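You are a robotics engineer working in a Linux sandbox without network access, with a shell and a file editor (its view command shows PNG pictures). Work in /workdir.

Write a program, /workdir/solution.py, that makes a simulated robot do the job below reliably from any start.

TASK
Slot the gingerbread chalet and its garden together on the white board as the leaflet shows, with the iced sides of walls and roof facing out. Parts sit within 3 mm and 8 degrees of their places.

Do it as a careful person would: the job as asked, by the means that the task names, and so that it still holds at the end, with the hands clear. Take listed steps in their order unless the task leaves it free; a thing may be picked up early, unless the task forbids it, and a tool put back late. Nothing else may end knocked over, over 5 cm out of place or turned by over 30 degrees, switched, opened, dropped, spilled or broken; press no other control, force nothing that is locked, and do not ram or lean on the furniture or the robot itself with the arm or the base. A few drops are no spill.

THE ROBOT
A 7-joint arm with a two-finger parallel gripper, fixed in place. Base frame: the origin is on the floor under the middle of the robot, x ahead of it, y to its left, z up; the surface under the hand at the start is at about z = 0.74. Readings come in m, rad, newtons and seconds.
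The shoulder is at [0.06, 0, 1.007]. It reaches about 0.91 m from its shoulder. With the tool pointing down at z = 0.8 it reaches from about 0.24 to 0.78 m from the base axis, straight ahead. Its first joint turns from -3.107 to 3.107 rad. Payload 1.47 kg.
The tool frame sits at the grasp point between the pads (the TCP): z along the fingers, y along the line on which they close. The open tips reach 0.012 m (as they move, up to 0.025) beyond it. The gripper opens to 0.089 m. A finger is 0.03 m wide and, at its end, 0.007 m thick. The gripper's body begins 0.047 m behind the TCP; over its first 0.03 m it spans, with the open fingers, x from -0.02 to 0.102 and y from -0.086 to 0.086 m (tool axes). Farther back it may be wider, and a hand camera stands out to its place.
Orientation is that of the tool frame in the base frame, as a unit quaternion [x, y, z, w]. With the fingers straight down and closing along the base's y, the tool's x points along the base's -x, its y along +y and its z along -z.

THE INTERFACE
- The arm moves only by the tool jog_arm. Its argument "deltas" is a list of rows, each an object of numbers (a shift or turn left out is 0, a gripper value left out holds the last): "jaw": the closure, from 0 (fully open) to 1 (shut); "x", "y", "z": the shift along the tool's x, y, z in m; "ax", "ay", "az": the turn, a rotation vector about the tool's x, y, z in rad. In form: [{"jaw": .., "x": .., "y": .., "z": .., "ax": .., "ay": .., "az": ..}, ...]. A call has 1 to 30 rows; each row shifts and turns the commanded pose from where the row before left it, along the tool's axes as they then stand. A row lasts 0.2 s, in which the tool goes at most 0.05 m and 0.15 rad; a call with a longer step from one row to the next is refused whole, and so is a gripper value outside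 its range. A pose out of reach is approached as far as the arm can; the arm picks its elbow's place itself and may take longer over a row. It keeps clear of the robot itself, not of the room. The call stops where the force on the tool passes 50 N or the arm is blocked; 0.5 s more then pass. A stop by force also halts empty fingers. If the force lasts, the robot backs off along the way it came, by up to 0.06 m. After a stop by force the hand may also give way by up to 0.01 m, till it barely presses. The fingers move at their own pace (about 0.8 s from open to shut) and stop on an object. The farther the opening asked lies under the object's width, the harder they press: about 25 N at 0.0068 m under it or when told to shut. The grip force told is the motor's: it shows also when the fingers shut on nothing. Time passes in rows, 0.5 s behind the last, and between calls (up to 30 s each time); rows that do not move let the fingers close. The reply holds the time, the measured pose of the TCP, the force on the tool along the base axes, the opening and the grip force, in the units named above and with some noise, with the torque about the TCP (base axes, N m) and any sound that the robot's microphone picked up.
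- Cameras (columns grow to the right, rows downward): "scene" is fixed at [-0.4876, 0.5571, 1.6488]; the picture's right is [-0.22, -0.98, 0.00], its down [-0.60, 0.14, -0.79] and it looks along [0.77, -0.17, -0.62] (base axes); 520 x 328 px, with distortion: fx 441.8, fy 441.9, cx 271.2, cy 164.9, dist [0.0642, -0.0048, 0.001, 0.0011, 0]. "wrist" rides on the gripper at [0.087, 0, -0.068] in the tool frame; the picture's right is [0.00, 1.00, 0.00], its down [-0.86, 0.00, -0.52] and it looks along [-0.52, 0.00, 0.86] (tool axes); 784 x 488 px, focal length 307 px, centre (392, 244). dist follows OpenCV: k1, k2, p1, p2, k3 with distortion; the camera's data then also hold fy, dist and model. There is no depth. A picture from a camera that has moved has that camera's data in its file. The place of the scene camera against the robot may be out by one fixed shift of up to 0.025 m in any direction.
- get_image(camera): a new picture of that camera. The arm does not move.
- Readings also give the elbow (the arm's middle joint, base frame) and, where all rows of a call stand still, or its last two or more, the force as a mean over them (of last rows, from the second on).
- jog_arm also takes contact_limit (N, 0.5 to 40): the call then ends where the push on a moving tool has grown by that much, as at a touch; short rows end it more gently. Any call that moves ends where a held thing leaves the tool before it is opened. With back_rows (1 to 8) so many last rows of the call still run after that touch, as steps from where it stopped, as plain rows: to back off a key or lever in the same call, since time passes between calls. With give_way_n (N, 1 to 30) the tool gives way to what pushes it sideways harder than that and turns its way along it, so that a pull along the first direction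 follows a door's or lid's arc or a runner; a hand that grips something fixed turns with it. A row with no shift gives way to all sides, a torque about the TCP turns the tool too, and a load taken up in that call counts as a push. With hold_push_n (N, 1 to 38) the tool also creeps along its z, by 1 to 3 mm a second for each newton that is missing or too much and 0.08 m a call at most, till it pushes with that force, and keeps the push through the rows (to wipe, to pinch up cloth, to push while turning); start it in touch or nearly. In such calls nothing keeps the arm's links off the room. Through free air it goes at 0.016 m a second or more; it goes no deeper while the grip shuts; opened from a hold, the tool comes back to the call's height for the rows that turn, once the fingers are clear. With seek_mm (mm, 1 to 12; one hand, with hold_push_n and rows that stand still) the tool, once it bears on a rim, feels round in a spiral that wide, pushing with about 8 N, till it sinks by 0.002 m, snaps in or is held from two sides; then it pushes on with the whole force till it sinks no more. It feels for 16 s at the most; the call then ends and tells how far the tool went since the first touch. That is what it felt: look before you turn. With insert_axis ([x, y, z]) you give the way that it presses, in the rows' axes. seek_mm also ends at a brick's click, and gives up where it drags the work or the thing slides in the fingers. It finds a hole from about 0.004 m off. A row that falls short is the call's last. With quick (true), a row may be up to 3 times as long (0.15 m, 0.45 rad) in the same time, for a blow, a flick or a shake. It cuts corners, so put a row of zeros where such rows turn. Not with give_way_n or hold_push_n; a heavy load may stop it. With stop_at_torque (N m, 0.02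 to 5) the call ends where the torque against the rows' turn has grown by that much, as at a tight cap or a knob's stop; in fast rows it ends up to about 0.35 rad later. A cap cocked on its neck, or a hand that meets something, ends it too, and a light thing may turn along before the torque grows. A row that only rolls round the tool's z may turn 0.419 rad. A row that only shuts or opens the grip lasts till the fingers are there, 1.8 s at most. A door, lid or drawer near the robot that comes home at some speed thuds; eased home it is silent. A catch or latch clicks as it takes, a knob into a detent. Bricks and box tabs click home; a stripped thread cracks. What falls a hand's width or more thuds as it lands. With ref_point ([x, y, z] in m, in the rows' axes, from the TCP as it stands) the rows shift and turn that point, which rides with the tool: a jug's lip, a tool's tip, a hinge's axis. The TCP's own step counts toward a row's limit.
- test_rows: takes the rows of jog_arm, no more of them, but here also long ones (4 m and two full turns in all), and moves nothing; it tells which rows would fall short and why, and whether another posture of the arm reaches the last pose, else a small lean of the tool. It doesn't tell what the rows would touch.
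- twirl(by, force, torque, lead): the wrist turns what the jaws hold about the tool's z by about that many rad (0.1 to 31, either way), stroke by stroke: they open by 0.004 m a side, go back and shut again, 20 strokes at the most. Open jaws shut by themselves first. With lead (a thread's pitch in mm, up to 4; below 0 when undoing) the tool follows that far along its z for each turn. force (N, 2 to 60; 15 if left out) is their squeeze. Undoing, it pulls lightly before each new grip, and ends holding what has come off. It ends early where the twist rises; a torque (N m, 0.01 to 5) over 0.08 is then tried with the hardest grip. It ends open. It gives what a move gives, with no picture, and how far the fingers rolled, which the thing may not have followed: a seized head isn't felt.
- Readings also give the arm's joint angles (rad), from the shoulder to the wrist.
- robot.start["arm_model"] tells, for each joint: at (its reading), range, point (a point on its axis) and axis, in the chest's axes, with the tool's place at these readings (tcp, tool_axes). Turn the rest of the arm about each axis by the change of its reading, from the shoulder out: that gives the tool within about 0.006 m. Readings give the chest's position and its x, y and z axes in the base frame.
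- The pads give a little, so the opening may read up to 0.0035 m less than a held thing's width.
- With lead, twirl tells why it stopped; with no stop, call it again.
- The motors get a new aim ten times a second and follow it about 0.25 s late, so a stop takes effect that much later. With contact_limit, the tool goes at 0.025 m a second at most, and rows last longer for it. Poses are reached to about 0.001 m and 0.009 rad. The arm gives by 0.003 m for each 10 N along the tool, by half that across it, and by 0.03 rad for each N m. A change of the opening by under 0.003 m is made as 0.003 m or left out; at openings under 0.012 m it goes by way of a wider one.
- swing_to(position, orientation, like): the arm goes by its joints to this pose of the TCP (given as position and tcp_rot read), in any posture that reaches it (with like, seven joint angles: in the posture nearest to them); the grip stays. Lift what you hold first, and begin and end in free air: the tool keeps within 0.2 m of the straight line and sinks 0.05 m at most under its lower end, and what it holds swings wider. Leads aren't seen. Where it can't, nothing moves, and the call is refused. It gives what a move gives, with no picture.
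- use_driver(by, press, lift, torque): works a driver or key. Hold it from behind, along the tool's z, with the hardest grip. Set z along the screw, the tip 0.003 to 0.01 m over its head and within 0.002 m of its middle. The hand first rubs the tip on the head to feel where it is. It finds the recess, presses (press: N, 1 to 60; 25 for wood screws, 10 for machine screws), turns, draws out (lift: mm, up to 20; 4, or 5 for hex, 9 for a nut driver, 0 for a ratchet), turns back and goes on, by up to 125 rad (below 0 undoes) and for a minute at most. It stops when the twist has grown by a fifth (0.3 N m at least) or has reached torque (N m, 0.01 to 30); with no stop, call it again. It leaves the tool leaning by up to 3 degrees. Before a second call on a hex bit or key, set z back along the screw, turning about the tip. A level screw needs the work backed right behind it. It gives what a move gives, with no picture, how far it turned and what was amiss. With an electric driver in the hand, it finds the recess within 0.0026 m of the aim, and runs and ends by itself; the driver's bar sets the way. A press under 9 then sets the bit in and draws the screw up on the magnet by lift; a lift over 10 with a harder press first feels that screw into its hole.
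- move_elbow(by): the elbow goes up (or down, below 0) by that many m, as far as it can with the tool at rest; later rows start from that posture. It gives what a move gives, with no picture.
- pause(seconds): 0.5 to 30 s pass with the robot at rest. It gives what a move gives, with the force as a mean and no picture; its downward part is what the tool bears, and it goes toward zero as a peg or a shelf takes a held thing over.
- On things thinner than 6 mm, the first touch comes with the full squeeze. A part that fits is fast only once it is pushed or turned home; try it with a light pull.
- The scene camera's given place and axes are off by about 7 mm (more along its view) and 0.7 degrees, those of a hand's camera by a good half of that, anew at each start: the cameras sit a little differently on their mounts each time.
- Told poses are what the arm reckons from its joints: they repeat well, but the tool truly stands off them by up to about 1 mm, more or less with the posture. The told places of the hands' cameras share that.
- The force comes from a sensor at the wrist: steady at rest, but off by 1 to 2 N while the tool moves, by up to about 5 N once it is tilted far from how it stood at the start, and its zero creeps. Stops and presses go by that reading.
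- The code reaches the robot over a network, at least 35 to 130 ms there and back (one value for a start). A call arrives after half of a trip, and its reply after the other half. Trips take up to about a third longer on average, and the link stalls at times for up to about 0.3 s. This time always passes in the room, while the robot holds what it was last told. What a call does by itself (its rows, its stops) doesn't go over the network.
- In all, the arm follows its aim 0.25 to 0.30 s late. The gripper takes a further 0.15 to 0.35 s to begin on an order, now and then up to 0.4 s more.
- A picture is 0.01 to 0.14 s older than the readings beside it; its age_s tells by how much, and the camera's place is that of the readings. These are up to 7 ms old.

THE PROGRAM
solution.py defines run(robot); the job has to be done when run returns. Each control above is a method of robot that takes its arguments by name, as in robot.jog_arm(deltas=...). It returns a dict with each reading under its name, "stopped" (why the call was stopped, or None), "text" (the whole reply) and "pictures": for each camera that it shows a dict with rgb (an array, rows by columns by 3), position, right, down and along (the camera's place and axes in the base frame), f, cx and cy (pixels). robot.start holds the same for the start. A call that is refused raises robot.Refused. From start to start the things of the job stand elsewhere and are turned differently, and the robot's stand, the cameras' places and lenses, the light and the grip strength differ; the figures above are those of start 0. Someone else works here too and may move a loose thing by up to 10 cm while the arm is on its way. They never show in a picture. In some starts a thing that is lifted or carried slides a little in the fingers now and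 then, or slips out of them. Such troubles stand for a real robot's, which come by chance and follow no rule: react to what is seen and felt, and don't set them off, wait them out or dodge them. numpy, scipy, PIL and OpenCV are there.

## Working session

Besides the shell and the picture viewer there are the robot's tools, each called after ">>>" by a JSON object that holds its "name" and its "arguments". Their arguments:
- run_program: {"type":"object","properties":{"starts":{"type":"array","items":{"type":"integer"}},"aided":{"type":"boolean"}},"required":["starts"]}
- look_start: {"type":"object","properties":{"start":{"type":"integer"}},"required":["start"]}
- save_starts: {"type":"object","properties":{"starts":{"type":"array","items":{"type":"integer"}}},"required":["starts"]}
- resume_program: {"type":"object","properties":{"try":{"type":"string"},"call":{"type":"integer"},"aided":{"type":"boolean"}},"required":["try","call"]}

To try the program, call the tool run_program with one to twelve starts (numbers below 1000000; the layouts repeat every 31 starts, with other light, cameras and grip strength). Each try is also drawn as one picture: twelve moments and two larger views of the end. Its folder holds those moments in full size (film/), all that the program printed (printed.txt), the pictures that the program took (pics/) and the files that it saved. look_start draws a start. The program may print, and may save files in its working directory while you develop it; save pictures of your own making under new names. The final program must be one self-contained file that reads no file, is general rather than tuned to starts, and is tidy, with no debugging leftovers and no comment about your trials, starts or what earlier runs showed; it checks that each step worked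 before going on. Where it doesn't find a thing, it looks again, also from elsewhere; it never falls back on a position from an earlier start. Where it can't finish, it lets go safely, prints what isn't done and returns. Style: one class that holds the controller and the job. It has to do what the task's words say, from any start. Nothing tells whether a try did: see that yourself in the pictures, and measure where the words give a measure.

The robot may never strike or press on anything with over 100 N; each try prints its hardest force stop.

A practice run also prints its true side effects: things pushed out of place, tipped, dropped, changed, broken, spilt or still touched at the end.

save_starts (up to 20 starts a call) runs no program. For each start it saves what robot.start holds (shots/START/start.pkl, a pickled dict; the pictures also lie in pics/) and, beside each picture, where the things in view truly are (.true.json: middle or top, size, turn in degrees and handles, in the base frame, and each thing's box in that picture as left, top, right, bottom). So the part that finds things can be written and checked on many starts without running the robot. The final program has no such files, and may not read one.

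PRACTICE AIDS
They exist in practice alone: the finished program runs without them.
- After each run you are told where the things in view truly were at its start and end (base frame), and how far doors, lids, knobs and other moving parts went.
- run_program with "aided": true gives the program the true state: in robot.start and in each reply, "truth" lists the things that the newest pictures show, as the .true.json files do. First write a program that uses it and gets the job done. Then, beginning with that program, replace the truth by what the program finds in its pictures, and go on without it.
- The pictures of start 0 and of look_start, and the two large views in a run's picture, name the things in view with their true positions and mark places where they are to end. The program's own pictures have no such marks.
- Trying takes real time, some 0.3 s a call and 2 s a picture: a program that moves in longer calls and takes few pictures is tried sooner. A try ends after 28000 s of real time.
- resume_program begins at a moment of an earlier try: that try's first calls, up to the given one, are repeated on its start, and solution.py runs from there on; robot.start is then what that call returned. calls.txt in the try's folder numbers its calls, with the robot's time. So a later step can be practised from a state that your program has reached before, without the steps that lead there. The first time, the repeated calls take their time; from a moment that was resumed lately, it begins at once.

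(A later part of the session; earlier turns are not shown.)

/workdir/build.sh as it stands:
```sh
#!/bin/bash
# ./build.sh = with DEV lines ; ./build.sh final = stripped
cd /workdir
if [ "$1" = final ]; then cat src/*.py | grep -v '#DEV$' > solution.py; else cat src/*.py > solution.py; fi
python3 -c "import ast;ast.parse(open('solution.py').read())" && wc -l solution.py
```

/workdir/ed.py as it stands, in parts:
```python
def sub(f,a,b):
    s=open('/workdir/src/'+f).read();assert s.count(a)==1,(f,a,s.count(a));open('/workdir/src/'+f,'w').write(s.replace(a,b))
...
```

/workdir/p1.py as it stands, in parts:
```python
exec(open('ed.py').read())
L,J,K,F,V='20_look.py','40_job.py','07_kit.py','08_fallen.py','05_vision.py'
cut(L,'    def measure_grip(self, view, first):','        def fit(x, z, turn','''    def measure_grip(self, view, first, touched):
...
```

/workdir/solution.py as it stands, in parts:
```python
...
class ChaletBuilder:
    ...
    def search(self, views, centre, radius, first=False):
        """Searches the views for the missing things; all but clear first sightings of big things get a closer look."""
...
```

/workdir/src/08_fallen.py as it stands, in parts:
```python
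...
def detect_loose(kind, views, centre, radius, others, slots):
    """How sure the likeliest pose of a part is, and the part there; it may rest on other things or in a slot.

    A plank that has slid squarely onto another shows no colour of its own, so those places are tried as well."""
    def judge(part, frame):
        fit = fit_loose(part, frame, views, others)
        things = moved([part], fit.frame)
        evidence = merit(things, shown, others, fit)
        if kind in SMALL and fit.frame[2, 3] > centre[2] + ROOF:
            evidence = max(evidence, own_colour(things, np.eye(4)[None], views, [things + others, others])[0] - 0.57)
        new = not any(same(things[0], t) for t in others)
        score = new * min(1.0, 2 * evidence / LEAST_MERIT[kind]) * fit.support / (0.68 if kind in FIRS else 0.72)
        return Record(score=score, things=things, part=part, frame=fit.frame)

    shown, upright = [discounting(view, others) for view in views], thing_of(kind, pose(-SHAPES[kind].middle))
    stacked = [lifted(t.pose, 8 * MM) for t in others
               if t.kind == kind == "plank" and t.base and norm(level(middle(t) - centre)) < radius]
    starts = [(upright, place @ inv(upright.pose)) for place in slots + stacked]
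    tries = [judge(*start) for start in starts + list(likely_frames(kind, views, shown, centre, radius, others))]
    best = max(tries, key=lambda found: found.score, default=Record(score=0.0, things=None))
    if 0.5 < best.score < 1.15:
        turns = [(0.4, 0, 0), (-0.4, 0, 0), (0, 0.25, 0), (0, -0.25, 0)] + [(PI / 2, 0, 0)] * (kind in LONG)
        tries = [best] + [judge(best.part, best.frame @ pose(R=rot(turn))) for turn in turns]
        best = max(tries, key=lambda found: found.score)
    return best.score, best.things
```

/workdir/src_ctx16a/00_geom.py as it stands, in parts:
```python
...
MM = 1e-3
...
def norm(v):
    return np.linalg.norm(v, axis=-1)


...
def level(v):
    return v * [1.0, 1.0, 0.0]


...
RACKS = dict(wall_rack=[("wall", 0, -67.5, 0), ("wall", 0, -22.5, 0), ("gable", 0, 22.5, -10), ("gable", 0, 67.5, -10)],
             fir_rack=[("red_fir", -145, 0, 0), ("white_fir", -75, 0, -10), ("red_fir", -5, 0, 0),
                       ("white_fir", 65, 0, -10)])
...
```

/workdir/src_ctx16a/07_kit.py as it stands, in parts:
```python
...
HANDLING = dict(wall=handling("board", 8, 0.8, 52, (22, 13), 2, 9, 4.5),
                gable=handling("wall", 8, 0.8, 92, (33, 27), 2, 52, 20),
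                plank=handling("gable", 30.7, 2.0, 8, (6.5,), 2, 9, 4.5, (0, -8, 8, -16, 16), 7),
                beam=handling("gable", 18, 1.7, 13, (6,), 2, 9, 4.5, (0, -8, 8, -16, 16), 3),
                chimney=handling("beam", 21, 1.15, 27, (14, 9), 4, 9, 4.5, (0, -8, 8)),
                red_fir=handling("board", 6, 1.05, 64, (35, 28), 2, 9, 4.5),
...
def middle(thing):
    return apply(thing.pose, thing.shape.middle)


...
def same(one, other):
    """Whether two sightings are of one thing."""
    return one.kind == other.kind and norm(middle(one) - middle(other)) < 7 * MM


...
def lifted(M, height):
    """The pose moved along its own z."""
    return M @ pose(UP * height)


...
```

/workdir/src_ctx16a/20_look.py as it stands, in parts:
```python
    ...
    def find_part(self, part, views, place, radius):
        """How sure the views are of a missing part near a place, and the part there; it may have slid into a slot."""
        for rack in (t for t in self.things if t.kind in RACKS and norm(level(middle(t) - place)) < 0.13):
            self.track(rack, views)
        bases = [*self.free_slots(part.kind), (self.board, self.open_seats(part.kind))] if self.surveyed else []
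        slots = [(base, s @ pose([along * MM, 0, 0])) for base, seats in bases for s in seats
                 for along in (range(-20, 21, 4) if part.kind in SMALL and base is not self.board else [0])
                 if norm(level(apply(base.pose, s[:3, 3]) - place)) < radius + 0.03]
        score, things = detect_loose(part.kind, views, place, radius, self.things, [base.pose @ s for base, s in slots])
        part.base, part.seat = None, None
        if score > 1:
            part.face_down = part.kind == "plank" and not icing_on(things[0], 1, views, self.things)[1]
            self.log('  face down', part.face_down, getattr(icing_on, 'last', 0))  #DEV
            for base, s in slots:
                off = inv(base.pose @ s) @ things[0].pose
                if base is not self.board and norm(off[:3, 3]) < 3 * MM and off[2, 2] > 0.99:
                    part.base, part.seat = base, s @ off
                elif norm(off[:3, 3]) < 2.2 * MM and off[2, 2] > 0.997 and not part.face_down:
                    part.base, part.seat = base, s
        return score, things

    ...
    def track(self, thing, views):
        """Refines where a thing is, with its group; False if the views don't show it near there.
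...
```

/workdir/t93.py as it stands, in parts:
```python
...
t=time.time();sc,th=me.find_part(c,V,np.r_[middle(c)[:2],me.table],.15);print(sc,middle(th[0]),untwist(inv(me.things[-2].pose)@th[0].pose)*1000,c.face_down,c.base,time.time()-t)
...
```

View /workdir/v/a.png

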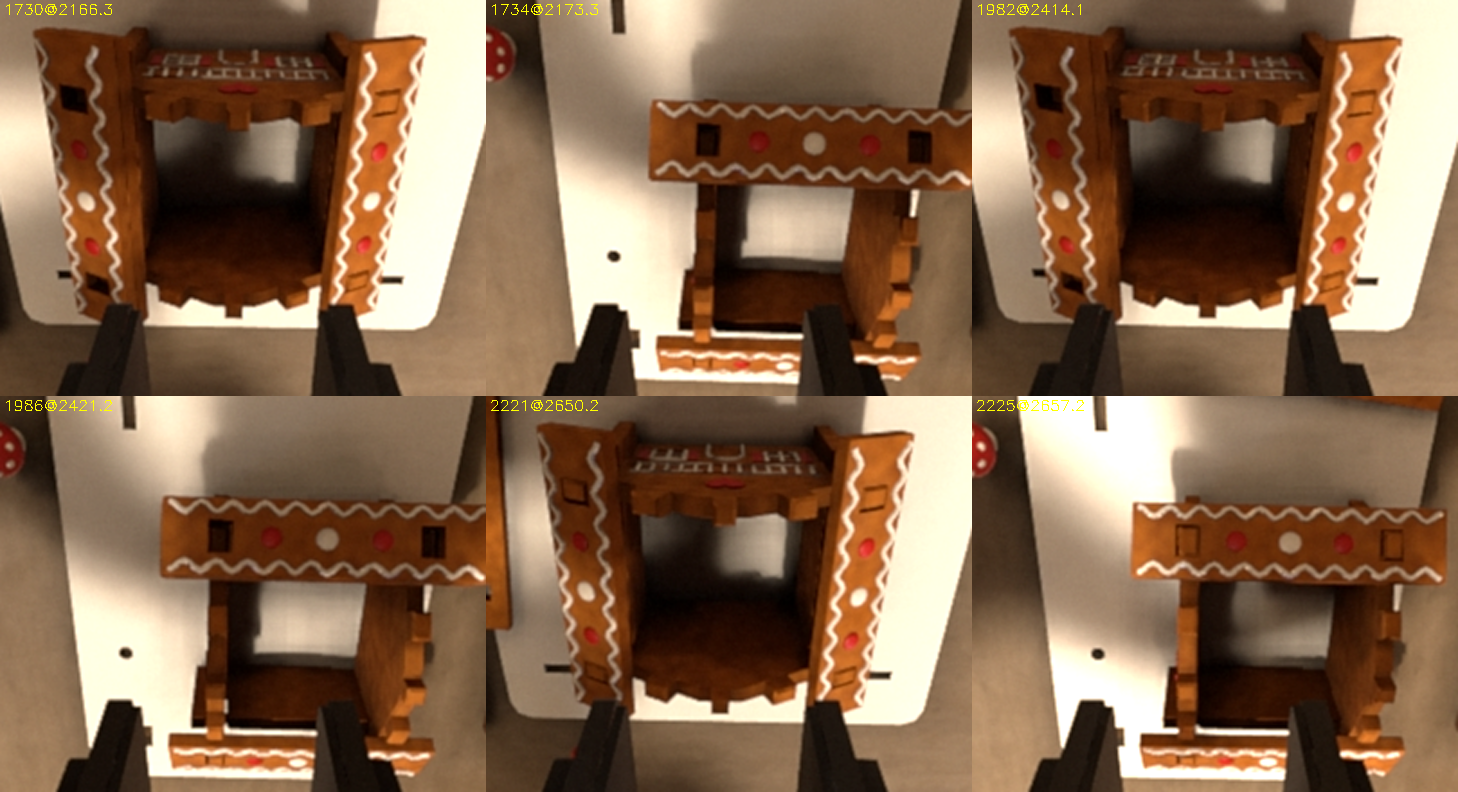

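```bash
cd /workdir && python - <<'E'
from ed import *
sub('08_fallen.py','''    stacked = [lifted(t.pose, 8 * MM) for t in others
''','''    stacked = [lifted(t.pose, height * MM) for t in others for height in (8, 10)
''')
sub('20_look.py','''        for rack in (t for t in self.things if t.kind in RACKS and norm(level(middle(t) - place)) < 0.13):
            self.track(rack, views)
''','''        for base in (t for t in self.things if t.kind not in HANDLING and norm(level(middle(t) - place)) < 0.13):
            self.track(base, views)
''')
E
python t94.py; python t93.py | tail -2
```

```text
403 1331.3 True [-0. -0. -0. -0. -0.]
404 1995.3 True [-0. -0. -0. -0. -0.]
405 1435.6 True [-0. -0. -0. -0. -0.]
406 1505.6 True [-0. -0. -0. -0. -0.]
407 2293.2 True [-0. -0. -0. -0. -0.]
408 1218.7 True [-0. -0. -0. -0. -0.]
409 1358.4 True [-0.    0.04 -0.   -0.   -0.  ]
410 1963.9 True [-0. -0. -0. -0. -0.]
411 1645.9 True [0.21 0.11 0.11 0.2  0.16]
412 1549.5 True [-0. -0. -0. -0. -0.]
413 1629.8 True [-0. -0. -0. -0. -0.]
414 2162.5 True [1.07 1.08 0.   0.94 1.06]
414 2410.2 True [0.   1.02 0.   0.   1.01]
414 2646.4 True [-0.    0.    0.1   0.06  0.44]
414 2782.5 True [-0. -0. -0. -0. -0.]
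414 3169.0 True [-0.  0. -0. -0. -0.]
1.2367724867724867 [0.34 0.38 0.83] [  0.85   1.85   7.72 -89.41  -3.98  -0.17] False None 32.08824181556702
(np.float64(3.1666666666666687), np.float64(0.006), array([-0.38,  0.39,  0.84]), array([-0.02,  0.03,  0.07]), array([ 0.  ,  0.  ,  0.03,  3.14, -0.  ,  0.  ]))
```

```bash
cd /workdir && grep -n "same(" src/*.py; python - <<'E'
from ed import *
sub('08_fallen.py','''    stacked = [lifted(t.pose, height * MM) for t in others for height in (8, 10)
''','''    stacked = [lifted(t.pose, 8 * MM) for t in others
''')
sub('07_kit.py','''norm(middle(one) - middle(other)) < 7 * MM''','''norm(middle(one) - middle(other)) < 6 * MM''')
E
python t94.py
```

```text
src/07_kit.py:64:def same(one, other):
src/08_fallen.py:105:        new = not any(same(things[0], t) for t in others)
403 1331.3 True [-0. -0. -0. -0. -0.]
404 1995.3 True [-0. -0. -0. -0. -0.]
405 1435.6 True [-0. -0. -0. -0. -0.]
406 1505.6 True [-0. -0. -0. -0. -0.]
407 2293.2 True [-0. -0. -0. -0. -0.]
408 1218.7 True [-0. -0. -0. -0. -0.]
409 1358.4 True [-0. -0. -0. -0. -0.]
410 1963.9 True [-0. -0. -0. -0. -0.]
411 1645.9 True [-0.   -0.    0.06  0.09 -0.  ]
412 1549.5 True [-0. -0. -0. -0. -0.]
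413 1629.8 True [-0. -0. -0. -0. -0.]
414 2162.5 True [1.07 1.07 0.74 0.94 1.05]
414 2410.2 True [1.01 1.06 0.   1.01 1.05]
414 2646.4 True [-0.   0.   0.1 -0.  -0. ]
414 2782.5 True [-0.  -0.1 -0.  -0.  -0. ]
414 3169.0 True [-0.  0. -0. -0. -0.]
```

```bash
cd /workdir && ./build.sh final && cp solution.py final_063.py && rm -rf src_ctx17a && cp -r src src_ctx17a && diff final_061.py solution.py; awk 'length>120' solution.py | wc -l; grep -nE "DEV|open\(|pickle|truth" solution.py; python -m pyflakes solution.py 2>&1 | head -3
```

```text
2275 solution.py
672c672
<     return one.kind == other.kind and norm(middle(one) - middle(other)) < 7 * MM
---
>     return one.kind == other.kind and norm(middle(one) - middle(other)) < 6 * MM
993c993,995
<     """How sure the likeliest pose of a part is, and the part there; it may rest on other things or in a slot."""
---
>     """How sure the likeliest pose of a part is, and the part there; it may rest on other things or in a slot.
> 
>     A plank that has slid squarely onto another shows no colour of its own, so those places are tried as well."""
1005c1007,1009
<     starts = [(upright, slot @ inv(upright.pose)) for slot in slots]
---
>     stacked = [lifted(t.pose, 8 * MM) for t in others
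>                if t.kind == kind == "plank" and t.base and norm(level(middle(t) - centre)) < radius]
>     starts = [(upright, place @ inv(upright.pose)) for place in slots + stacked]
1436,1437c1440,1441
<         for rack in (t for t in self.things if t.kind in RACKS and norm(level(middle(t) - place)) < 0.13):
<             self.track(rack, views)
---
>         for base in (t for t in self.things if t.kind not in HANDLING and norm(level(middle(t) - place)) < 0.13):
>             self.track(base, views)
2161a2166
>             place = middle(part)
2163,2164c2168,2169
<             for doubtful in () if isinstance(trouble, Astray) else self.inspect():
<                 self.mend(doubtful)
---
>             if not isinstance(trouble, Astray):
>                 self.find_hindrance(place)
2172a2178,2184
> 
>     def find_hindrance(self, place):
>         """Looks for what held a part up at this place: a missing part that lies there, or one that is not down."""
>         for group in self.wanted():
>             self.confirm(group, place, 0.08)
>         for doubtful in self.inspect():
>             self.mend(doubtful)
0
python3.13: No module named pyflakes
```

>>> {"name": "run_program", "arguments": {"starts": [415,416,417,418,419,420,421,422,423,424,425,426]}}

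```text
start 415: the program ran to its end; ended at 1397 s after 1118 calls; force stops 0; side effects: none; picture: runs/063_start415/film.png
truly, at the start (base frame, m): gingerbread board middle [0.376, 0.241, 0.748], turned 135.0 degrees; gingerbread side wall middle [0.183, 0.402, 0.783], turned -54.0 degrees; gingerbread gable middle [0.255, 0.455, 0.798], turned -54.0 degrees; gingerbread side wall middle [0.219, 0.429, 0.783], turned -54.0 degrees; gingerbread gable middle [0.291, 0.482, 0.798], turned -54.0 degrees; gingerbread roof plank middle [0.468, 0.032, 0.744], turned 51.0 degrees; gingerbread roof plank middle [0.523, 0.085, 0.744], turned 45.0 degrees; gingerbread roof plank middle [0.561, 0.116, 0.744], turned 47.0 degrees; gingerbread roof plank middle [0.611, 0.15, 0.744], turned 54.0 degrees; sugar ridge beam middle [0.698, 0.245, 0.746], turned 127.0 degrees; red-dotted fir half middle [0.338, 0.549, 0.789], turned -46.0 degrees; white-dotted fir half middle [0.386, 0.499, 0.784], turned -46.0 degrees; red-dotted fir half middle [0.435, 0.448, 0.789], turned -46.0 degrees; white-dotted fir half middle [0.483, 0.398, 0.784], turned -46.0 degrees; gingerbread chimney middle [0.366, 0.646, 0.759], turned -95.0 degrees; marzipan toadstool middle [0.605, 0.108, 0.759], turned -5.0 degrees
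truly, at the end (base frame, m): gingerbread board middle [0.376, 0.241, 0.748], turned 135.0 degrees; gingerbread gable middle [0.389, 0.252, 0.802], turned 135.0 degrees; gingerbread side wall middle [0.391, 0.191, 0.777], turned 45.0 degrees; gingerbread gable middle [0.329, 0.193, 0.802], turned -45.0 degrees; gingerbread roof plank middle [0.398, 0.183, 0.819], turned 135.0 degrees; gingerbread roof plank middle [0.32, 0.263, 0.819], turned -45.0 degrees; gingerbread roof plank middle [0.34, 0.242, 0.834], turned -45.0 degrees; gingerbread roof plank middle [0.378, 0.204, 0.834], turned 135.0 degrees; sugar ridge beam middle [0.359, 0.224, 0.845], turned 135.0 degrees; red-dotted fir half middle [0.488, 0.215, 0.783], turned -45.0 degrees; white-dotted fir half middle [0.488, 0.215, 0.788], turned -135.0 degrees; red-dotted fir half middle [0.351, 0.354, 0.783], turned 134.0 degrees; white-dotted fir half middle [0.351, 0.354, 0.788], turned -136.0 degrees; gingerbread chimney middle [0.359, 0.224, 0.862], turned 135.0 degrees; marzipan toadstool middle [0.402, 0.317, 0.766], turned -73.0 degrees; fir holder middle [0.438, 0.445, 0.751], turned -46.0 degrees
the plank slipped out of the fingers
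done

start 416: the program ran to its end; ended at 1267 s after 1040 calls; force stops 0; side effects: none; picture: runs/063_start416/film.png
truly, at the start (base frame, m): gingerbread board middle [0.337, 0.373, 0.748], turned -43.0 degrees; gingerbread side wall middle [0.085, 0.479, 0.783], turned -53.0 degrees; gingerbread gable middle [0.156, 0.533, 0.798], turned -53.0 degrees; gingerbread side wall middle [0.121, 0.506, 0.783], turned -53.0 degrees; gingerbread gable middle [0.192, 0.561, 0.798], turned -53.0 degrees; gingerbread roof plank middle [0.324, 0.157, 0.744], turned 48.0 degrees; gingerbread roof plank middle [0.437, 0.138, 0.744], turned 47.0 degrees; gingerbread roof plank middle [0.471, 0.197, 0.744], turned 40.0 degrees; gingerbread roof plank middle [0.547, 0.214, 0.744], turned 42.0 degrees; sugar ridge beam middle [0.588, 0.312, 0.746], turned 24.0 degrees; red-dotted fir half middle [0.275, 0.659, 0.789], turned -39.0 degrees; white-dotted fir half middle [0.329, 0.614, 0.784], turned -39.0 degrees; red-dotted fir half middle [0.383, 0.57, 0.789], turned -39.0 degrees; white-dotted fir half middle [0.437, 0.526, 0.784], turned -39.0 degrees; gingerbread chimney middle [0.245, 0.237, 0.759], turned 120.0 degrees; marzipan toadstool middle [0.598, 0.246, 0.759], turned -17.0 degrees
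truly, at the end (base frame, m): gingerbread board middle [0.337, 0.373, 0.748], turned -43.0 degrees; gingerbread side wall middle [0.321, 0.423, 0.777], turned -133.0 degrees; gingerbread gable middle [0.326, 0.361, 0.802], turned -43.0 degrees; gingerbread side wall middle [0.388, 0.36, 0.777], turned 47.0 degrees; gingerbread gable middle [0.383, 0.422, 0.802], turned 137.0 degrees; gingerbread roof plank middle [0.395, 0.353, 0.819], turned 137.0 degrees; gingerbread roof plank middle [0.375, 0.373, 0.834], turned -43.0 degrees; gingerbread roof plank middle [0.335, 0.41, 0.834], turned -43.0 degrees; gingerbread roof plank middle [0.314, 0.429, 0.819], turned -43.0 degrees; sugar ridge beam middle [0.355, 0.392, 0.845], turned -43.0 degrees; red-dotted fir half middle [0.365, 0.262, 0.783], turned -43.0 degrees; white-dotted fir half middle [0.223, 0.395, 0.788], turned -133.0 degrees; red-dotted fir half middle [0.224, 0.395, 0.783], turned -43.0 degrees; white-dotted fir half middle [0.365, 0.262, 0.788], turned -133.0 degrees; gingerbread chimney middle [0.356, 0.392, 0.862], turned -43.0 degrees; marzipan toadstool middle [0.314, 0.296, 0.766], turned 34.0 degrees
done

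start 417: the program ran to its end; ended at 1300 s after 1080 calls; force stops 0; side effects: none; picture: runs/063_start417/film.png
truly, at the start (base frame, m): gingerbread board middle [0.443, 0.076, 0.748], turned -89.0 degrees; gingerbread side wall middle [0.386, 0.325, 0.783], turned -86.0 degrees; gingerbread gable middle [0.475, 0.331, 0.798], turned -86.0 degrees; gingerbread side wall middle [0.431, 0.328, 0.783], turned -86.0 degrees; gingerbread gable middle [0.52, 0.334, 0.798], turned -86.0 degrees; gingerbread roof plank middle [0.304, -0.139, 0.744], turned 2.0 degrees; gingerbread roof plank middle [0.426, -0.139, 0.744], turned 3.0 degrees; gingerbread roof plank middle [0.577, -0.273, 0.744], turned -25.0 degrees; gingerbread roof plank middle [0.492, -0.15, 0.744], turned -1.0 degrees; sugar ridge beam middle [0.667, -0.123, 0.746], turned 1.0 degrees; red-dotted fir half middle [0.609, 0.324, 0.789], turned -82.0 degrees; white-dotted fir half middle [0.619, 0.255, 0.784], turned -82.0 degrees; red-dotted fir half middle [0.628, 0.186, 0.789], turned -82.0 degrees; white-dotted fir half middle [0.638, 0.116, 0.784], turned -82.0 degrees; gingerbread chimney middle [0.261, 0.022, 0.759], turned -140.0 degrees; marzipan toadstool middle [0.293, -0.042, 0.759], turned 90.0 degrees
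truly, at the end (base frame, m): gingerbread board middle [0.443, 0.076, 0.748], turned -89.0 degrees; gingerbread side wall middle [0.466, 0.122, 0.777], turned -179.0 degrees; gingerbread gable middle [0.425, 0.075, 0.802], turned -88.0 degrees; gingerbread side wall middle [0.469, 0.03, 0.777], turned 1.0 degrees; gingerbread gable middle [0.509, 0.077, 0.802], turned 92.0 degrees; gingerbread roof plank middle [0.469, 0.049, 0.834], turned -89.0 degrees; gingerbread roof plank middle [0.466, 0.131, 0.819], turned -88.0 degrees; gingerbread roof plank middle [0.467, 0.103, 0.834], turned -88.0 degrees; gingerbread roof plank middle [0.469, 0.02, 0.819], turned 91.0 degrees; sugar ridge beam middle [0.468, 0.075, 0.845], turned -89.0 degrees; red-dotted fir half middle [0.379, 0.171, 0.783], turned 91.0 degrees; white-dotted fir half middle [0.379, 0.171, 0.788], turned -179.0 degrees; red-dotted fir half middle [0.383, -0.023, 0.783], turned 91.0 degrees; white-dotted fir half middle [0.383, -0.023, 0.788], turned -179.0 degrees; gingerbread chimney middle [0.468, 0.075, 0.862], turned -179.0 degrees; marzipan toadstool middle [0.372, 0.038, 0.766], turned -65.0 degrees
the plank slipped out of the fingers
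done

start 418: the program ran to its end; ended at 4229 s after 2205 calls; force stops 0; side effects: ginger plank broken; ginger plank is still touched; picture: runs/063_start418/film.png
truly, at the start (base frame, m): gingerbread board middle [0.298, 0.339, 0.748], turned -146.0 degrees; gingerbread side wall middle [0.054, 0.459, 0.783], turned -45.0 degrees; gingerbread gable middle [0.117, 0.523, 0.798], turned -45.0 degrees; gingerbread side wall middle [0.085, 0.491, 0.783], turned -45.0 degrees; gingerbread gable middle [0.149, 0.555, 0.798], turned -45.0 degrees; gingerbread roof plank middle [0.397, 0.078, 0.744], turned 45.0 degrees; gingerbread roof plank middle [0.458, 0.139, 0.744], turned 43.0 degrees; gingerbread roof plank middle [0.501, 0.183, 0.744], turned 38.0 degrees; gingerbread roof plank middle [0.535, 0.279, 0.744], turned 37.0 degrees; sugar ridge beam middle [0.611, 0.351, 0.746], turned -3.0 degrees; red-dotted fir half middle [0.252, 0.675, 0.789], turned -44.0 degrees; white-dotted fir half middle [0.302, 0.626, 0.784], turned -44.0 degrees; red-dotted fir half middle [0.352, 0.577, 0.789], turned -44.0 degrees; white-dotted fir half middle [0.402, 0.528, 0.784], turned -44.0 degrees; gingerbread chimney middle [0.654, 0.257, 0.759], turned -134.0 degrees; marzipan toadstool middle [0.419, 0.142, 0.759], turned 66.0 degrees
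truly, at the end (base frame, m): gingerbread board middle [0.298, 0.34, 0.748], turned -146.0 degrees; gingerbread side wall middle [0.35, 0.345, 0.777], turned 124.0 degrees; gingerbread gable middle [0.289, 0.355, 0.802], turned -146.0 degrees; gingerbread side wall middle [0.274, 0.294, 0.777], turned -56.0 degrees; gingerbread gable middle [0.336, 0.285, 0.802], turned 34.0 degrees; gingerbread roof plank middle [0.267, 0.288, 0.819], turned 34.0 degrees; gingerbread roof plank middle [0.335, 0.335, 0.834], turned -146.0 degrees; gingerbread roof plank middle [0.358, 0.351, 0.819], turned -146.0 degrees; gingerbread roof plank middle [0.358, 0.41, 0.908], turned -132.0 degrees; sugar ridge beam middle [0.611, 0.351, 0.746], turned -3.0 degrees; red-dotted fir half middle [0.252, 0.675, 0.789], turned -44.0 degrees; red-dotted fir half middle [0.352, 0.577, 0.789], turned -44.0 degrees; white-dotted fir half middle [0.402, 0.528, 0.784], turned -44.0 degrees; gingerbread chimney middle [0.654, 0.257, 0.759], turned -134.0 degrees; marzipan toadstool middle [0.054, 0.459, 0.772], turned 20.0 degrees; fir holder middle [0.355, 0.574, 0.751], turned -44.0 degrees
the plank slipped out of the fingers
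the plank is not where it was
the plank is not where it was
the plank is not where it was
the plank is not where it was
the plank is not where it was
something is in the way
no plank is in sight
not done: upper roof planks, ridge beam, chimney, red-dotted fir halves, white-dotted fir halves, toadstool

start 419: the program ran to its end; ended at 1477 s after 1206 calls; force stops 0; side effects: none; picture: runs/063_start419/film.png
truly, at the start (base frame, m): gingerbread board middle [0.415, 0.302, 0.748], turned -143.0 degrees; gingerbread side wall middle [0.227, 0.416, 0.783], turned -28.0 degrees; gingerbread gable middle [0.27, 0.496, 0.798], turned -28.0 degrees; gingerbread side wall middle [0.248, 0.456, 0.783], turned -28.0 degrees; gingerbread gable middle [0.291, 0.535, 0.798], turned -28.0 degrees; gingerbread roof plank middle [0.582, -0.029, 0.744], turned -123.0 degrees; gingerbread roof plank middle [0.549, 0.115, 0.744], turned 41.0 degrees; gingerbread roof plank middle [0.748, 0.296, 0.744], turned 67.0 degrees; gingerbread roof plank middle [0.625, 0.222, 0.744], turned 51.0 degrees; sugar ridge beam middle [0.706, 0.242, 0.746], turned 47.0 degrees; red-dotted fir half middle [0.383, 0.622, 0.789], turned -41.0 degrees; white-dotted fir half middle [0.436, 0.577, 0.784], turned -41.0 degrees; red-dotted fir half middle [0.489, 0.531, 0.789], turned -41.0 degrees; white-dotted fir half middle [0.542, 0.485, 0.784], turned -41.0 degrees; gingerbread chimney middle [0.749, 0.292, 0.767], turned 24.0 degrees; marzipan toadstool middle [0.583, 0.195, 0.759], turned 43.0 degrees
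truly, at the end (base frame, m): gingerbread board middle [0.415, 0.302, 0.748], turned -143.0 degrees; gingerbread side wall middle [0.467, 0.309, 0.777], turned 127.0 degrees; gingerbread gable middle [0.456, 0.248, 0.802], turned 37.0 degrees; gingerbread side wall middle [0.393, 0.255, 0.777], turned -53.0 degrees; gingerbread gable middle [0.406, 0.316, 0.802], turned -144.0 degrees; gingerbread roof plank middle [0.452, 0.298, 0.834], turned 37.0 degrees; gingerbread roof plank middle [0.476, 0.315, 0.819], turned -143.0 degrees; gingerbread roof plank middle [0.409, 0.266, 0.834], turned 37.0 degrees; gingerbread roof plank middle [0.386, 0.249, 0.819], turned -143.0 degrees; sugar ridge beam middle [0.431, 0.281, 0.845], turned -143.0 degrees; red-dotted fir half middle [0.3, 0.294, 0.783], turned -144.0 degrees; white-dotted fir half middle [0.301, 0.294, 0.788], turned -53.0 degrees; red-dotted fir half middle [0.456, 0.409, 0.783], turned -144.0 degrees; white-dotted fir half middle [0.455, 0.409, 0.788], turned -54.0 degrees; gingerbread chimney middle [0.431, 0.281, 0.862], turned 127.0 degrees; marzipan toadstool middle [0.343, 0.339, 0.766], turned -129.0 degrees
done

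start 420: the program ran to its end; ended at 1477 s after 1184 calls; force stops 0; side effects: none; picture: runs/063_start420/film.png
truly, at the start (base frame, m): gingerbread board middle [0.329, 0.428, 0.748], turned -45.0 degrees; gingerbread side wall middle [0.085, 0.507, 0.783], turned -46.0 degrees; gingerbread gable middle [0.15, 0.569, 0.798], turned -46.0 degrees; gingerbread side wall middle [0.117, 0.538, 0.783], turned -46.0 degrees; gingerbread gable middle [0.183, 0.6, 0.798], turned -46.0 degrees; gingerbread roof plank middle [0.338, 0.217, 0.744], turned -128.0 degrees; gingerbread roof plank middle [0.447, 0.193, 0.744], turned 42.0 degrees; gingerbread roof plank middle [0.503, 0.245, 0.744], turned 43.0 degrees; gingerbread roof plank middle [0.527, 0.301, 0.744], turned 47.0 degrees; sugar ridge beam middle [0.677, 0.331, 0.746], turned -152.0 degrees; red-dotted fir half middle [0.359, 0.681, 0.789], turned -51.0 degrees; white-dotted fir half middle [0.403, 0.627, 0.784], turned -51.0 degrees; red-dotted fir half middle [0.447, 0.572, 0.789], turned -51.0 degrees; white-dotted fir half middle [0.491, 0.518, 0.784], turned -51.0 degrees; gingerbread chimney middle [0.308, 0.612, 0.759], turned 75.0 degrees; marzipan toadstool middle [0.533, 0.204, 0.767], turned -169.0 degrees
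truly, at the end (base frame, m): gingerbread board middle [0.329, 0.428, 0.748], turned -45.0 degrees; gingerbread side wall middle [0.314, 0.478, 0.777], turned -135.0 degrees; gingerbread gable middle [0.317, 0.416, 0.802], turned -45.0 degrees; gingerbread side wall middle [0.379, 0.413, 0.777], turned 45.0 degrees; gingerbread gable middle [0.377, 0.475, 0.802], turned 135.0 degrees; gingerbread roof plank middle [0.328, 0.465, 0.834], turned -45.0 degrees; gingerbread roof plank middle [0.386, 0.406, 0.819], turned -45.0 degrees; gingerbread roof plank middle [0.366, 0.426, 0.834], turned -45.0 degrees; gingerbread roof plank middle [0.308, 0.485, 0.819], turned 135.0 degrees; sugar ridge beam middle [0.347, 0.446, 0.845], turned 135.0 degrees; red-dotted fir half middle [0.354, 0.315, 0.783], turned -45.0 degrees; white-dotted fir half middle [0.354, 0.315, 0.788], turned -135.0 degrees; red-dotted fir half middle [0.217, 0.452, 0.783], turned -45.0 degrees; white-dotted fir half middle [0.217, 0.453, 0.788], turned -135.0 degrees; gingerbread chimney middle [0.347, 0.445, 0.862], turned 45.0 degrees; marzipan toadstool middle [0.303, 0.352, 0.766], turned -51.0 degrees
done

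start 421: the program ran to its end; ended at 1535 s after 1168 calls; force stops 0; side effects: none; picture: runs/063_start421/film.png
truly, at the start (base frame, m): gingerbread board middle [0.325, 0.299, 0.748], turned -52.0 degrees; gingerbread side wall middle [0.098, 0.424, 0.783], turned -44.0 degrees; gingerbread gable middle [0.161, 0.489, 0.798], turned -44.0 degrees; gingerbread side wall middle [0.129, 0.457, 0.783], turned -44.0 degrees; gingerbread gable middle [0.192, 0.521, 0.798], turned -44.0 degrees; gingerbread roof plank middle [0.45, 0.052, 0.744], turned 43.0 degrees; gingerbread roof plank middle [0.481, 0.098, 0.744], turned 43.0 degrees; gingerbread roof plank middle [0.523, 0.156, 0.744], turned 50.0 degrees; gingerbread roof plank middle [0.683, 0.3, 0.744], turned 39.0 degrees; sugar ridge beam middle [0.588, 0.22, 0.746], turned 10.0 degrees; red-dotted fir half middle [0.284, 0.64, 0.789], turned -47.0 degrees; white-dotted fir half middle [0.332, 0.589, 0.784], turned -47.0 degrees; red-dotted fir half middle [0.379, 0.538, 0.789], turned -47.0 degrees; white-dotted fir half middle [0.427, 0.487, 0.784], turned -47.0 degrees; gingerbread chimney middle [0.591, 0.393, 0.759], turned -171.0 degrees; marzipan toadstool middle [0.258, 0.204, 0.759], turned -178.0 degrees
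truly, at the end (base frame, m): gingerbread board middle [0.325, 0.299, 0.748], turned -52.0 degrees; gingerbread side wall middle [0.317, 0.351, 0.777], turned -142.0 degrees; gingerbread gable middle [0.312, 0.288, 0.802], turned -52.0 degrees; gingerbread side wall middle [0.373, 0.278, 0.777], turned 38.0 degrees; gingerbread gable middle [0.378, 0.34, 0.802], turned 128.0 degrees; gingerbread roof plank middle [0.329, 0.336, 0.834], turned -52.0 degrees; gingerbread roof plank middle [0.311, 0.358, 0.819], turned 128.0 degrees; gingerbread roof plank middle [0.379, 0.27, 0.819], turned 128.0 degrees; gingerbread roof plank middle [0.361, 0.293, 0.834], turned -52.0 degrees; sugar ridge beam middle [0.346, 0.315, 0.845], turned -52.0 degrees; red-dotted fir half middle [0.335, 0.184, 0.783], turned -53.0 degrees; white-dotted fir half middle [0.217, 0.338, 0.788], turned -143.0 degrees; red-dotted fir half middle [0.217, 0.338, 0.783], turned -53.0 degrees; white-dotted fir half middle [0.335, 0.184, 0.788], turned -142.0 degrees; gingerbread chimney middle [0.345, 0.315, 0.862], turned 38.0 degrees; marzipan toadstool middle [0.29, 0.227, 0.766], turned 99.0 degrees
the plank slipped out of the fingers
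the plank slipped out of the fingers
the plank is not where it was
done

start 422: the program ran to its end; ended at 1290 s after 1033 calls; force stops 0; side effects: none; picture: runs/063_start422/film.png
truly, at the start (base frame, m): gingerbread board middle [0.23, 0.402, 0.748], turned -42.0 degrees; gingerbread side wall middle [0.012, 0.505, 0.783], turned -43.0 degrees; gingerbread gable middle [0.073, 0.57, 0.798], turned -43.0 degrees; gingerbread side wall middle [0.042, 0.538, 0.783], turned -43.0 degrees; gingerbread gable middle [0.104, 0.603, 0.798], turned -43.0 degrees; gingerbread roof plank middle [0.388, 0.097, 0.744], turned 44.0 degrees; gingerbread roof plank middle [0.401, 0.207, 0.744], turned 46.0 degrees; gingerbread roof plank middle [0.418, 0.271, 0.744], turned 46.0 degrees; gingerbread roof plank middle [0.536, 0.323, 0.744], turned 104.0 degrees; sugar ridge beam middle [0.619, 0.406, 0.746], turned 47.0 degrees; red-dotted fir half middle [0.184, 0.677, 0.789], turned -46.0 degrees; white-dotted fir half middle [0.233, 0.627, 0.784], turned -46.0 degrees; red-dotted fir half middle [0.281, 0.577, 0.789], turned -46.0 degrees; white-dotted fir half middle [0.33, 0.527, 0.784], turned -46.0 degrees; gingerbread chimney middle [0.425, 0.573, 0.759], turned -53.0 degrees; marzipan toadstool middle [0.341, 0.192, 0.759], turned 50.0 degrees
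truly, at the end (base frame, m): gingerbread board middle [0.23, 0.402, 0.748], turned -42.0 degrees; gingerbread side wall middle [0.213, 0.451, 0.777], turned -132.0 degrees; gingerbread gable middle [0.219, 0.389, 0.802], turned -42.0 degrees; gingerbread side wall middle [0.281, 0.39, 0.777], turned 48.0 degrees; gingerbread gable middle [0.275, 0.452, 0.802], turned 138.0 degrees; gingerbread roof plank middle [0.267, 0.403, 0.834], turned -42.0 degrees; gingerbread roof plank middle [0.227, 0.438, 0.834], turned 138.0 degrees; gingerbread roof plank middle [0.205, 0.457, 0.819], turned -42.0 degrees; gingerbread roof plank middle [0.288, 0.383, 0.819], turned 138.0 degrees; sugar ridge beam middle [0.247, 0.421, 0.845], turned -42.0 degrees; red-dotted fir half middle [0.261, 0.29, 0.783], turned -42.0 degrees; white-dotted fir half middle [0.116, 0.42, 0.788], turned -132.0 degrees; red-dotted fir half middle [0.117, 0.42, 0.783], turned -42.0 degrees; white-dotted fir half middle [0.261, 0.29, 0.788], turned -132.0 degrees; gingerbread chimney middle [0.247, 0.421, 0.862], turned -42.0 degrees; marzipan toadstool middle [0.208, 0.324, 0.766], turned -172.0 degrees
done

start 423: the program ran to its end; ended at 1386 s after 1137 calls; force stops 0; side effects: none; picture: runs/063_start423/film.png
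truly, at the start (base frame, m): gingerbread board middle [0.334, 0.342, 0.748], turned -43.0 degrees; gingerbread side wall middle [0.088, 0.465, 0.783], turned -56.0 degrees; gingerbread gable middle [0.162, 0.515, 0.798], turned -56.0 degrees; gingerbread side wall middle [0.125, 0.49, 0.783], turned -56.0 degrees; gingerbread gable middle [0.199, 0.541, 0.798], turned -56.0 degrees; gingerbread roof plank middle [0.306, 0.17, 0.744], turned -131.0 degrees; gingerbread roof plank middle [0.443, 0.079, 0.744], turned 24.0 degrees; gingerbread roof plank middle [0.495, 0.185, 0.744], turned 46.0 degrees; gingerbread roof plank middle [0.598, 0.325, 0.744], turned -154.0 degrees; sugar ridge beam middle [0.625, 0.165, 0.746], turned 36.0 degrees; red-dotted fir half middle [0.267, 0.638, 0.789], turned -44.0 degrees; white-dotted fir half middle [0.317, 0.589, 0.784], turned -44.0 degrees; red-dotted fir half middle [0.367, 0.54, 0.789], turned -44.0 degrees; white-dotted fir half middle [0.417, 0.491, 0.784], turned -44.0 degrees; gingerbread chimney middle [0.262, 0.19, 0.767], turned -164.0 degrees; marzipan toadstool middle [0.659, 0.238, 0.759], turned -110.0 degrees
truly, at the end (base frame, m): gingerbread board middle [0.334, 0.342, 0.748], turned -43.0 degrees; gingerbread side wall middle [0.318, 0.392, 0.777], turned -133.0 degrees; gingerbread gable middle [0.322, 0.33, 0.802], turned -43.0 degrees; gingerbread side wall middle [0.384, 0.329, 0.777], turned 47.0 degrees; gingerbread gable middle [0.38, 0.391, 0.802], turned 137.0 degrees; gingerbread roof plank middle [0.371, 0.342, 0.834], turned 137.0 degrees; gingerbread roof plank middle [0.391, 0.323, 0.819], turned -43.0 degrees; gingerbread roof plank middle [0.31, 0.398, 0.819], turned 137.0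 degrees; gingerbread roof plank middle [0.331, 0.379, 0.834], turned -43.0 degrees; sugar ridge beam middle [0.351, 0.361, 0.845], turned -43.0 degrees; red-dotted fir half middle [0.362, 0.229, 0.783], turned -43.0 degrees; white-dotted fir half middle [0.221, 0.363, 0.788], turned -133.0 degrees; red-dotted fir half middle [0.221, 0.363, 0.783], turned -43.0 degrees; white-dotted fir half middle [0.362, 0.229, 0.788], turned 47.0 degrees; gingerbread chimney middle [0.351, 0.361, 0.862], turned 47.0 degrees; marzipan toadstool middle [0.311, 0.264, 0.766], turned -33.0 degrees
done

start 424: the program ran to its end; ended at 1506 s after 1132 calls; force stops 0; side effects: none; picture: runs/063_start424/film.png
truly, at the start (base frame, m): gingerbread board middle [0.386, -0.082, 0.748], turned -99.0 degrees; gingerbread side wall middle [0.329, 0.186, 0.783], turned -89.0 degrees; gingerbread gable middle [0.419, 0.187, 0.798], turned -89.0 degrees; gingerbread side wall middle [0.374, 0.187, 0.783], turned -89.0 degrees; gingerbread gable middle [0.464, 0.188, 0.798], turned -89.0 degrees; gingerbread roof plank middle [0.296, -0.309, 0.744], turned -1.0 degrees; gingerbread roof plank middle [0.353, -0.338, 0.744], turned -173.0 degrees; gingerbread roof plank middle [0.434, -0.336, 0.744], turned -3.0 degrees; gingerbread roof plank middle [0.534, -0.311, 0.744], turned 7.0 degrees; sugar ridge beam middle [0.714, -0.362, 0.746], turned 166.0 degrees; red-dotted fir half middle [0.555, 0.172, 0.789], turned -83.0 degrees; white-dotted fir half middle [0.564, 0.103, 0.784], turned -83.0 degrees; red-dotted fir half middle [0.573, 0.033, 0.789], turned -83.0 degrees; white-dotted fir half middle [0.581, -0.036, 0.784], turned -83.0 degrees; gingerbread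 chimney middle [0.626, -0.258, 0.759], turned 148.0 degrees; marzipan toadstool middle [0.654, 0.056, 0.759], turned 10.0 degrees
truly, at the end (base frame, m): gingerbread board middle [0.386, -0.082, 0.748], turned -99.0 degrees; gingerbread side wall middle [0.404, -0.131, 0.777], turned -9.0 degrees; gingerbread gable middle [0.453, -0.092, 0.802], turned 81.0 degrees; gingerbread gable middle [0.37, -0.079, 0.802], turned -99.0 degrees; gingerbread roof plank middle [0.407, -0.112, 0.834], turned 81.0 degrees; gingerbread roof plank middle [0.415, -0.059, 0.834], turned -99.0 degrees; gingerbread roof plank middle [0.403, -0.14, 0.819], turned 81.0 degrees; gingerbread roof plank middle [0.419, -0.03, 0.819], turned 81.0 degrees; sugar ridge beam middle [0.412, -0.085, 0.845], turned 81.0 degrees; red-dotted fir half middle [0.34, 0.023, 0.783], turned 81.0 degrees; white-dotted fir half middle [0.34, 0.023, 0.788], turned 171.0 degrees; red-dotted fir half middle [0.31, -0.168, 0.783], turned 81.0 degrees; white-dotted fir half middle [0.31, -0.168, 0.788], turned 171.0 degrees; gingerbread chimney middle [0.412, -0.085, 0.862], turned 171.0 degrees; marzipan toadstool middle [0.309, -0.106, 0.766], turned -57.0 degrees; fir holder middle [0.573, 0.028, 0.751], turned -83.0 degrees
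the chimney is not where it was
done

start 425: the program ran to its end; ended at 1476 s after 1155 calls; force stops 0; side effects: none; picture: runs/063_start425/film.png
truly, at the start (base frame, m): gingerbread board middle [0.423, 0.063, 0.748], turned -89.0 degrees; gingerbread side wall middle [0.384, 0.328, 0.783], turned -97.0 degrees; gingerbread gable middle [0.473, 0.317, 0.798], turned -97.0 degrees; gingerbread side wall middle [0.429, 0.323, 0.783], turned -97.0 degrees; gingerbread gable middle [0.518, 0.312, 0.798], turned -97.0 degrees; gingerbread roof plank middle [0.307, -0.205, 0.744], turned -7.0 degrees; gingerbread roof plank middle [0.367, -0.165, 0.744], turned 3.0 degrees; gingerbread roof plank middle [0.545, -0.159, 0.744], turned 3.0 degrees; gingerbread roof plank middle [0.465, -0.183, 0.744], turned 1.0 degrees; sugar ridge beam middle [0.632, -0.243, 0.746], turned 33.0 degrees; red-dotted fir half middle [0.638, 0.33, 0.789], turned -91.0 degrees; white-dotted fir half middle [0.636, 0.26, 0.784], turned -91.0 degrees; red-dotted fir half middle [0.635, 0.19, 0.789], turned -91.0 degrees; white-dotted fir half middle [0.633, 0.12, 0.784], turned -91.0 degrees; gingerbread chimney middle [0.411, -0.162, 0.75], turned 102.0 degrees; marzipan toadstool middle [0.652, -0.143, 0.759], turned 16.0 degrees
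truly, at the end (base frame, m): gingerbread board middle [0.423, 0.063, 0.748], turned -89.0 degrees; gingerbread side wall middle [0.447, 0.11, 0.777], turned -179.0 degrees; gingerbread gable middle [0.406, 0.063, 0.802], turned -89.0 degrees; gingerbread side wall middle [0.449, 0.018, 0.777], turned 1.0 degrees; gingerbread gable middle [0.49, 0.065, 0.802], turned 91.0 degrees; gingerbread roof plank middle [0.45, 0.008, 0.819], turned -89.0 degrees; gingerbread roof plank middle [0.449, 0.037, 0.834], turned -89.0 degrees; gingerbread roof plank middle [0.448, 0.119, 0.819], turned -89.0 degrees; gingerbread roof plank middle [0.448, 0.091, 0.834], turned -89.0 degrees; sugar ridge beam middle [0.449, 0.064, 0.845], turned 91.0 degrees; red-dotted fir half middle [0.363, -0.035, 0.783], turned -89.0 degrees; white-dotted fir half middle [0.358, 0.159, 0.788], turned -179.0 degrees; red-dotted fir half middle [0.359, 0.159, 0.783], turned -89.0 degrees; white-dotted fir half middle [0.363, -0.035, 0.788], turned 1.0 degrees; gingerbread chimney middle [0.449, 0.064, 0.862], turned 2.0 degrees; marzipan toadstool middle [0.351, 0.025, 0.766], turned -141.0 degrees
the plank is not where it was
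the toadstool slipped out of the fingers
done

start 426: the program ran to its end; ended at 1290 s after 1093 calls; force stops 0; side effects: none; picture: runs/063_start426/film.png
truly, at the start (base frame, m): gingerbread board middle [0.461, 0.373, 0.748], turned -46.0 degrees; gingerbread side wall middle [0.216, 0.475, 0.783], turned -49.0 degrees; gingerbread gable middle [0.284, 0.534, 0.798], turned -49.0 degrees; gingerbread side wall middle [0.25, 0.504, 0.783], turned -49.0 degrees; gingerbread gable middle [0.318, 0.564, 0.798], turned -49.0 degrees; gingerbread roof plank middle [0.598, -0.003, 0.744], turned -143.0 degrees; gingerbread roof plank middle [0.542, 0.15, 0.744], turned 40.0 degrees; gingerbread roof plank middle [0.622, 0.171, 0.744], turned 31.0 degrees; gingerbread roof plank middle [0.683, 0.255, 0.744], turned 40.0 degrees; sugar ridge beam middle [0.77, 0.306, 0.746], turned 79.0 degrees; red-dotted fir half middle [0.419, 0.638, 0.789], turned -45.0 degrees; white-dotted fir half middle [0.468, 0.588, 0.784], turned -45.0 degrees; red-dotted fir half middle [0.518, 0.539, 0.789], turned -45.0 degrees; white-dotted fir half middle [0.567, 0.489, 0.784], turned -45.0 degrees; gingerbread chimney middle [0.443, 0.689, 0.759], turned 62.0 degrees; marzipan toadstool middle [0.382, 0.607, 0.759], turned 85.0 degrees
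truly, at the end (base frame, m): gingerbread board middle [0.461, 0.373, 0.748], turned -46.0 degrees; gingerbread side wall middle [0.511, 0.358, 0.777], turned 44.0 degrees; gingerbread gable middle [0.509, 0.42, 0.802], turned 134.0 degrees; gingerbread side wall middle [0.447, 0.424, 0.777], turned -136.0 degrees; gingerbread gable middle [0.449, 0.362, 0.802], turned -46.0 degrees; gingerbread roof plank middle [0.497, 0.372, 0.834], turned 134.0 degrees; gingerbread roof plank middle [0.518, 0.351, 0.819], turned 134.0 degrees; gingerbread roof plank middle [0.46, 0.411, 0.834], turned 134.0 degrees; gingerbread roof plank middle [0.44, 0.431, 0.819], turned 134.0 degrees; sugar ridge beam middle [0.479, 0.391, 0.845], turned 134.0 degrees; red-dotted fir half middle [0.484, 0.26, 0.783], turned -46.0 degrees; white-dotted fir half middle [0.484, 0.26, 0.788], turned -137.0 degrees; red-dotted fir half middle [0.349, 0.4, 0.783], turned -46.0 degrees; white-dotted fir half middle [0.349, 0.4, 0.788], turned -136.0 degrees; gingerbread chimney middle [0.48, 0.391, 0.862], turned -46.0 degrees; marzipan toadstool middle [0.434, 0.297, 0.766], turned 100.0 degrees
done
```

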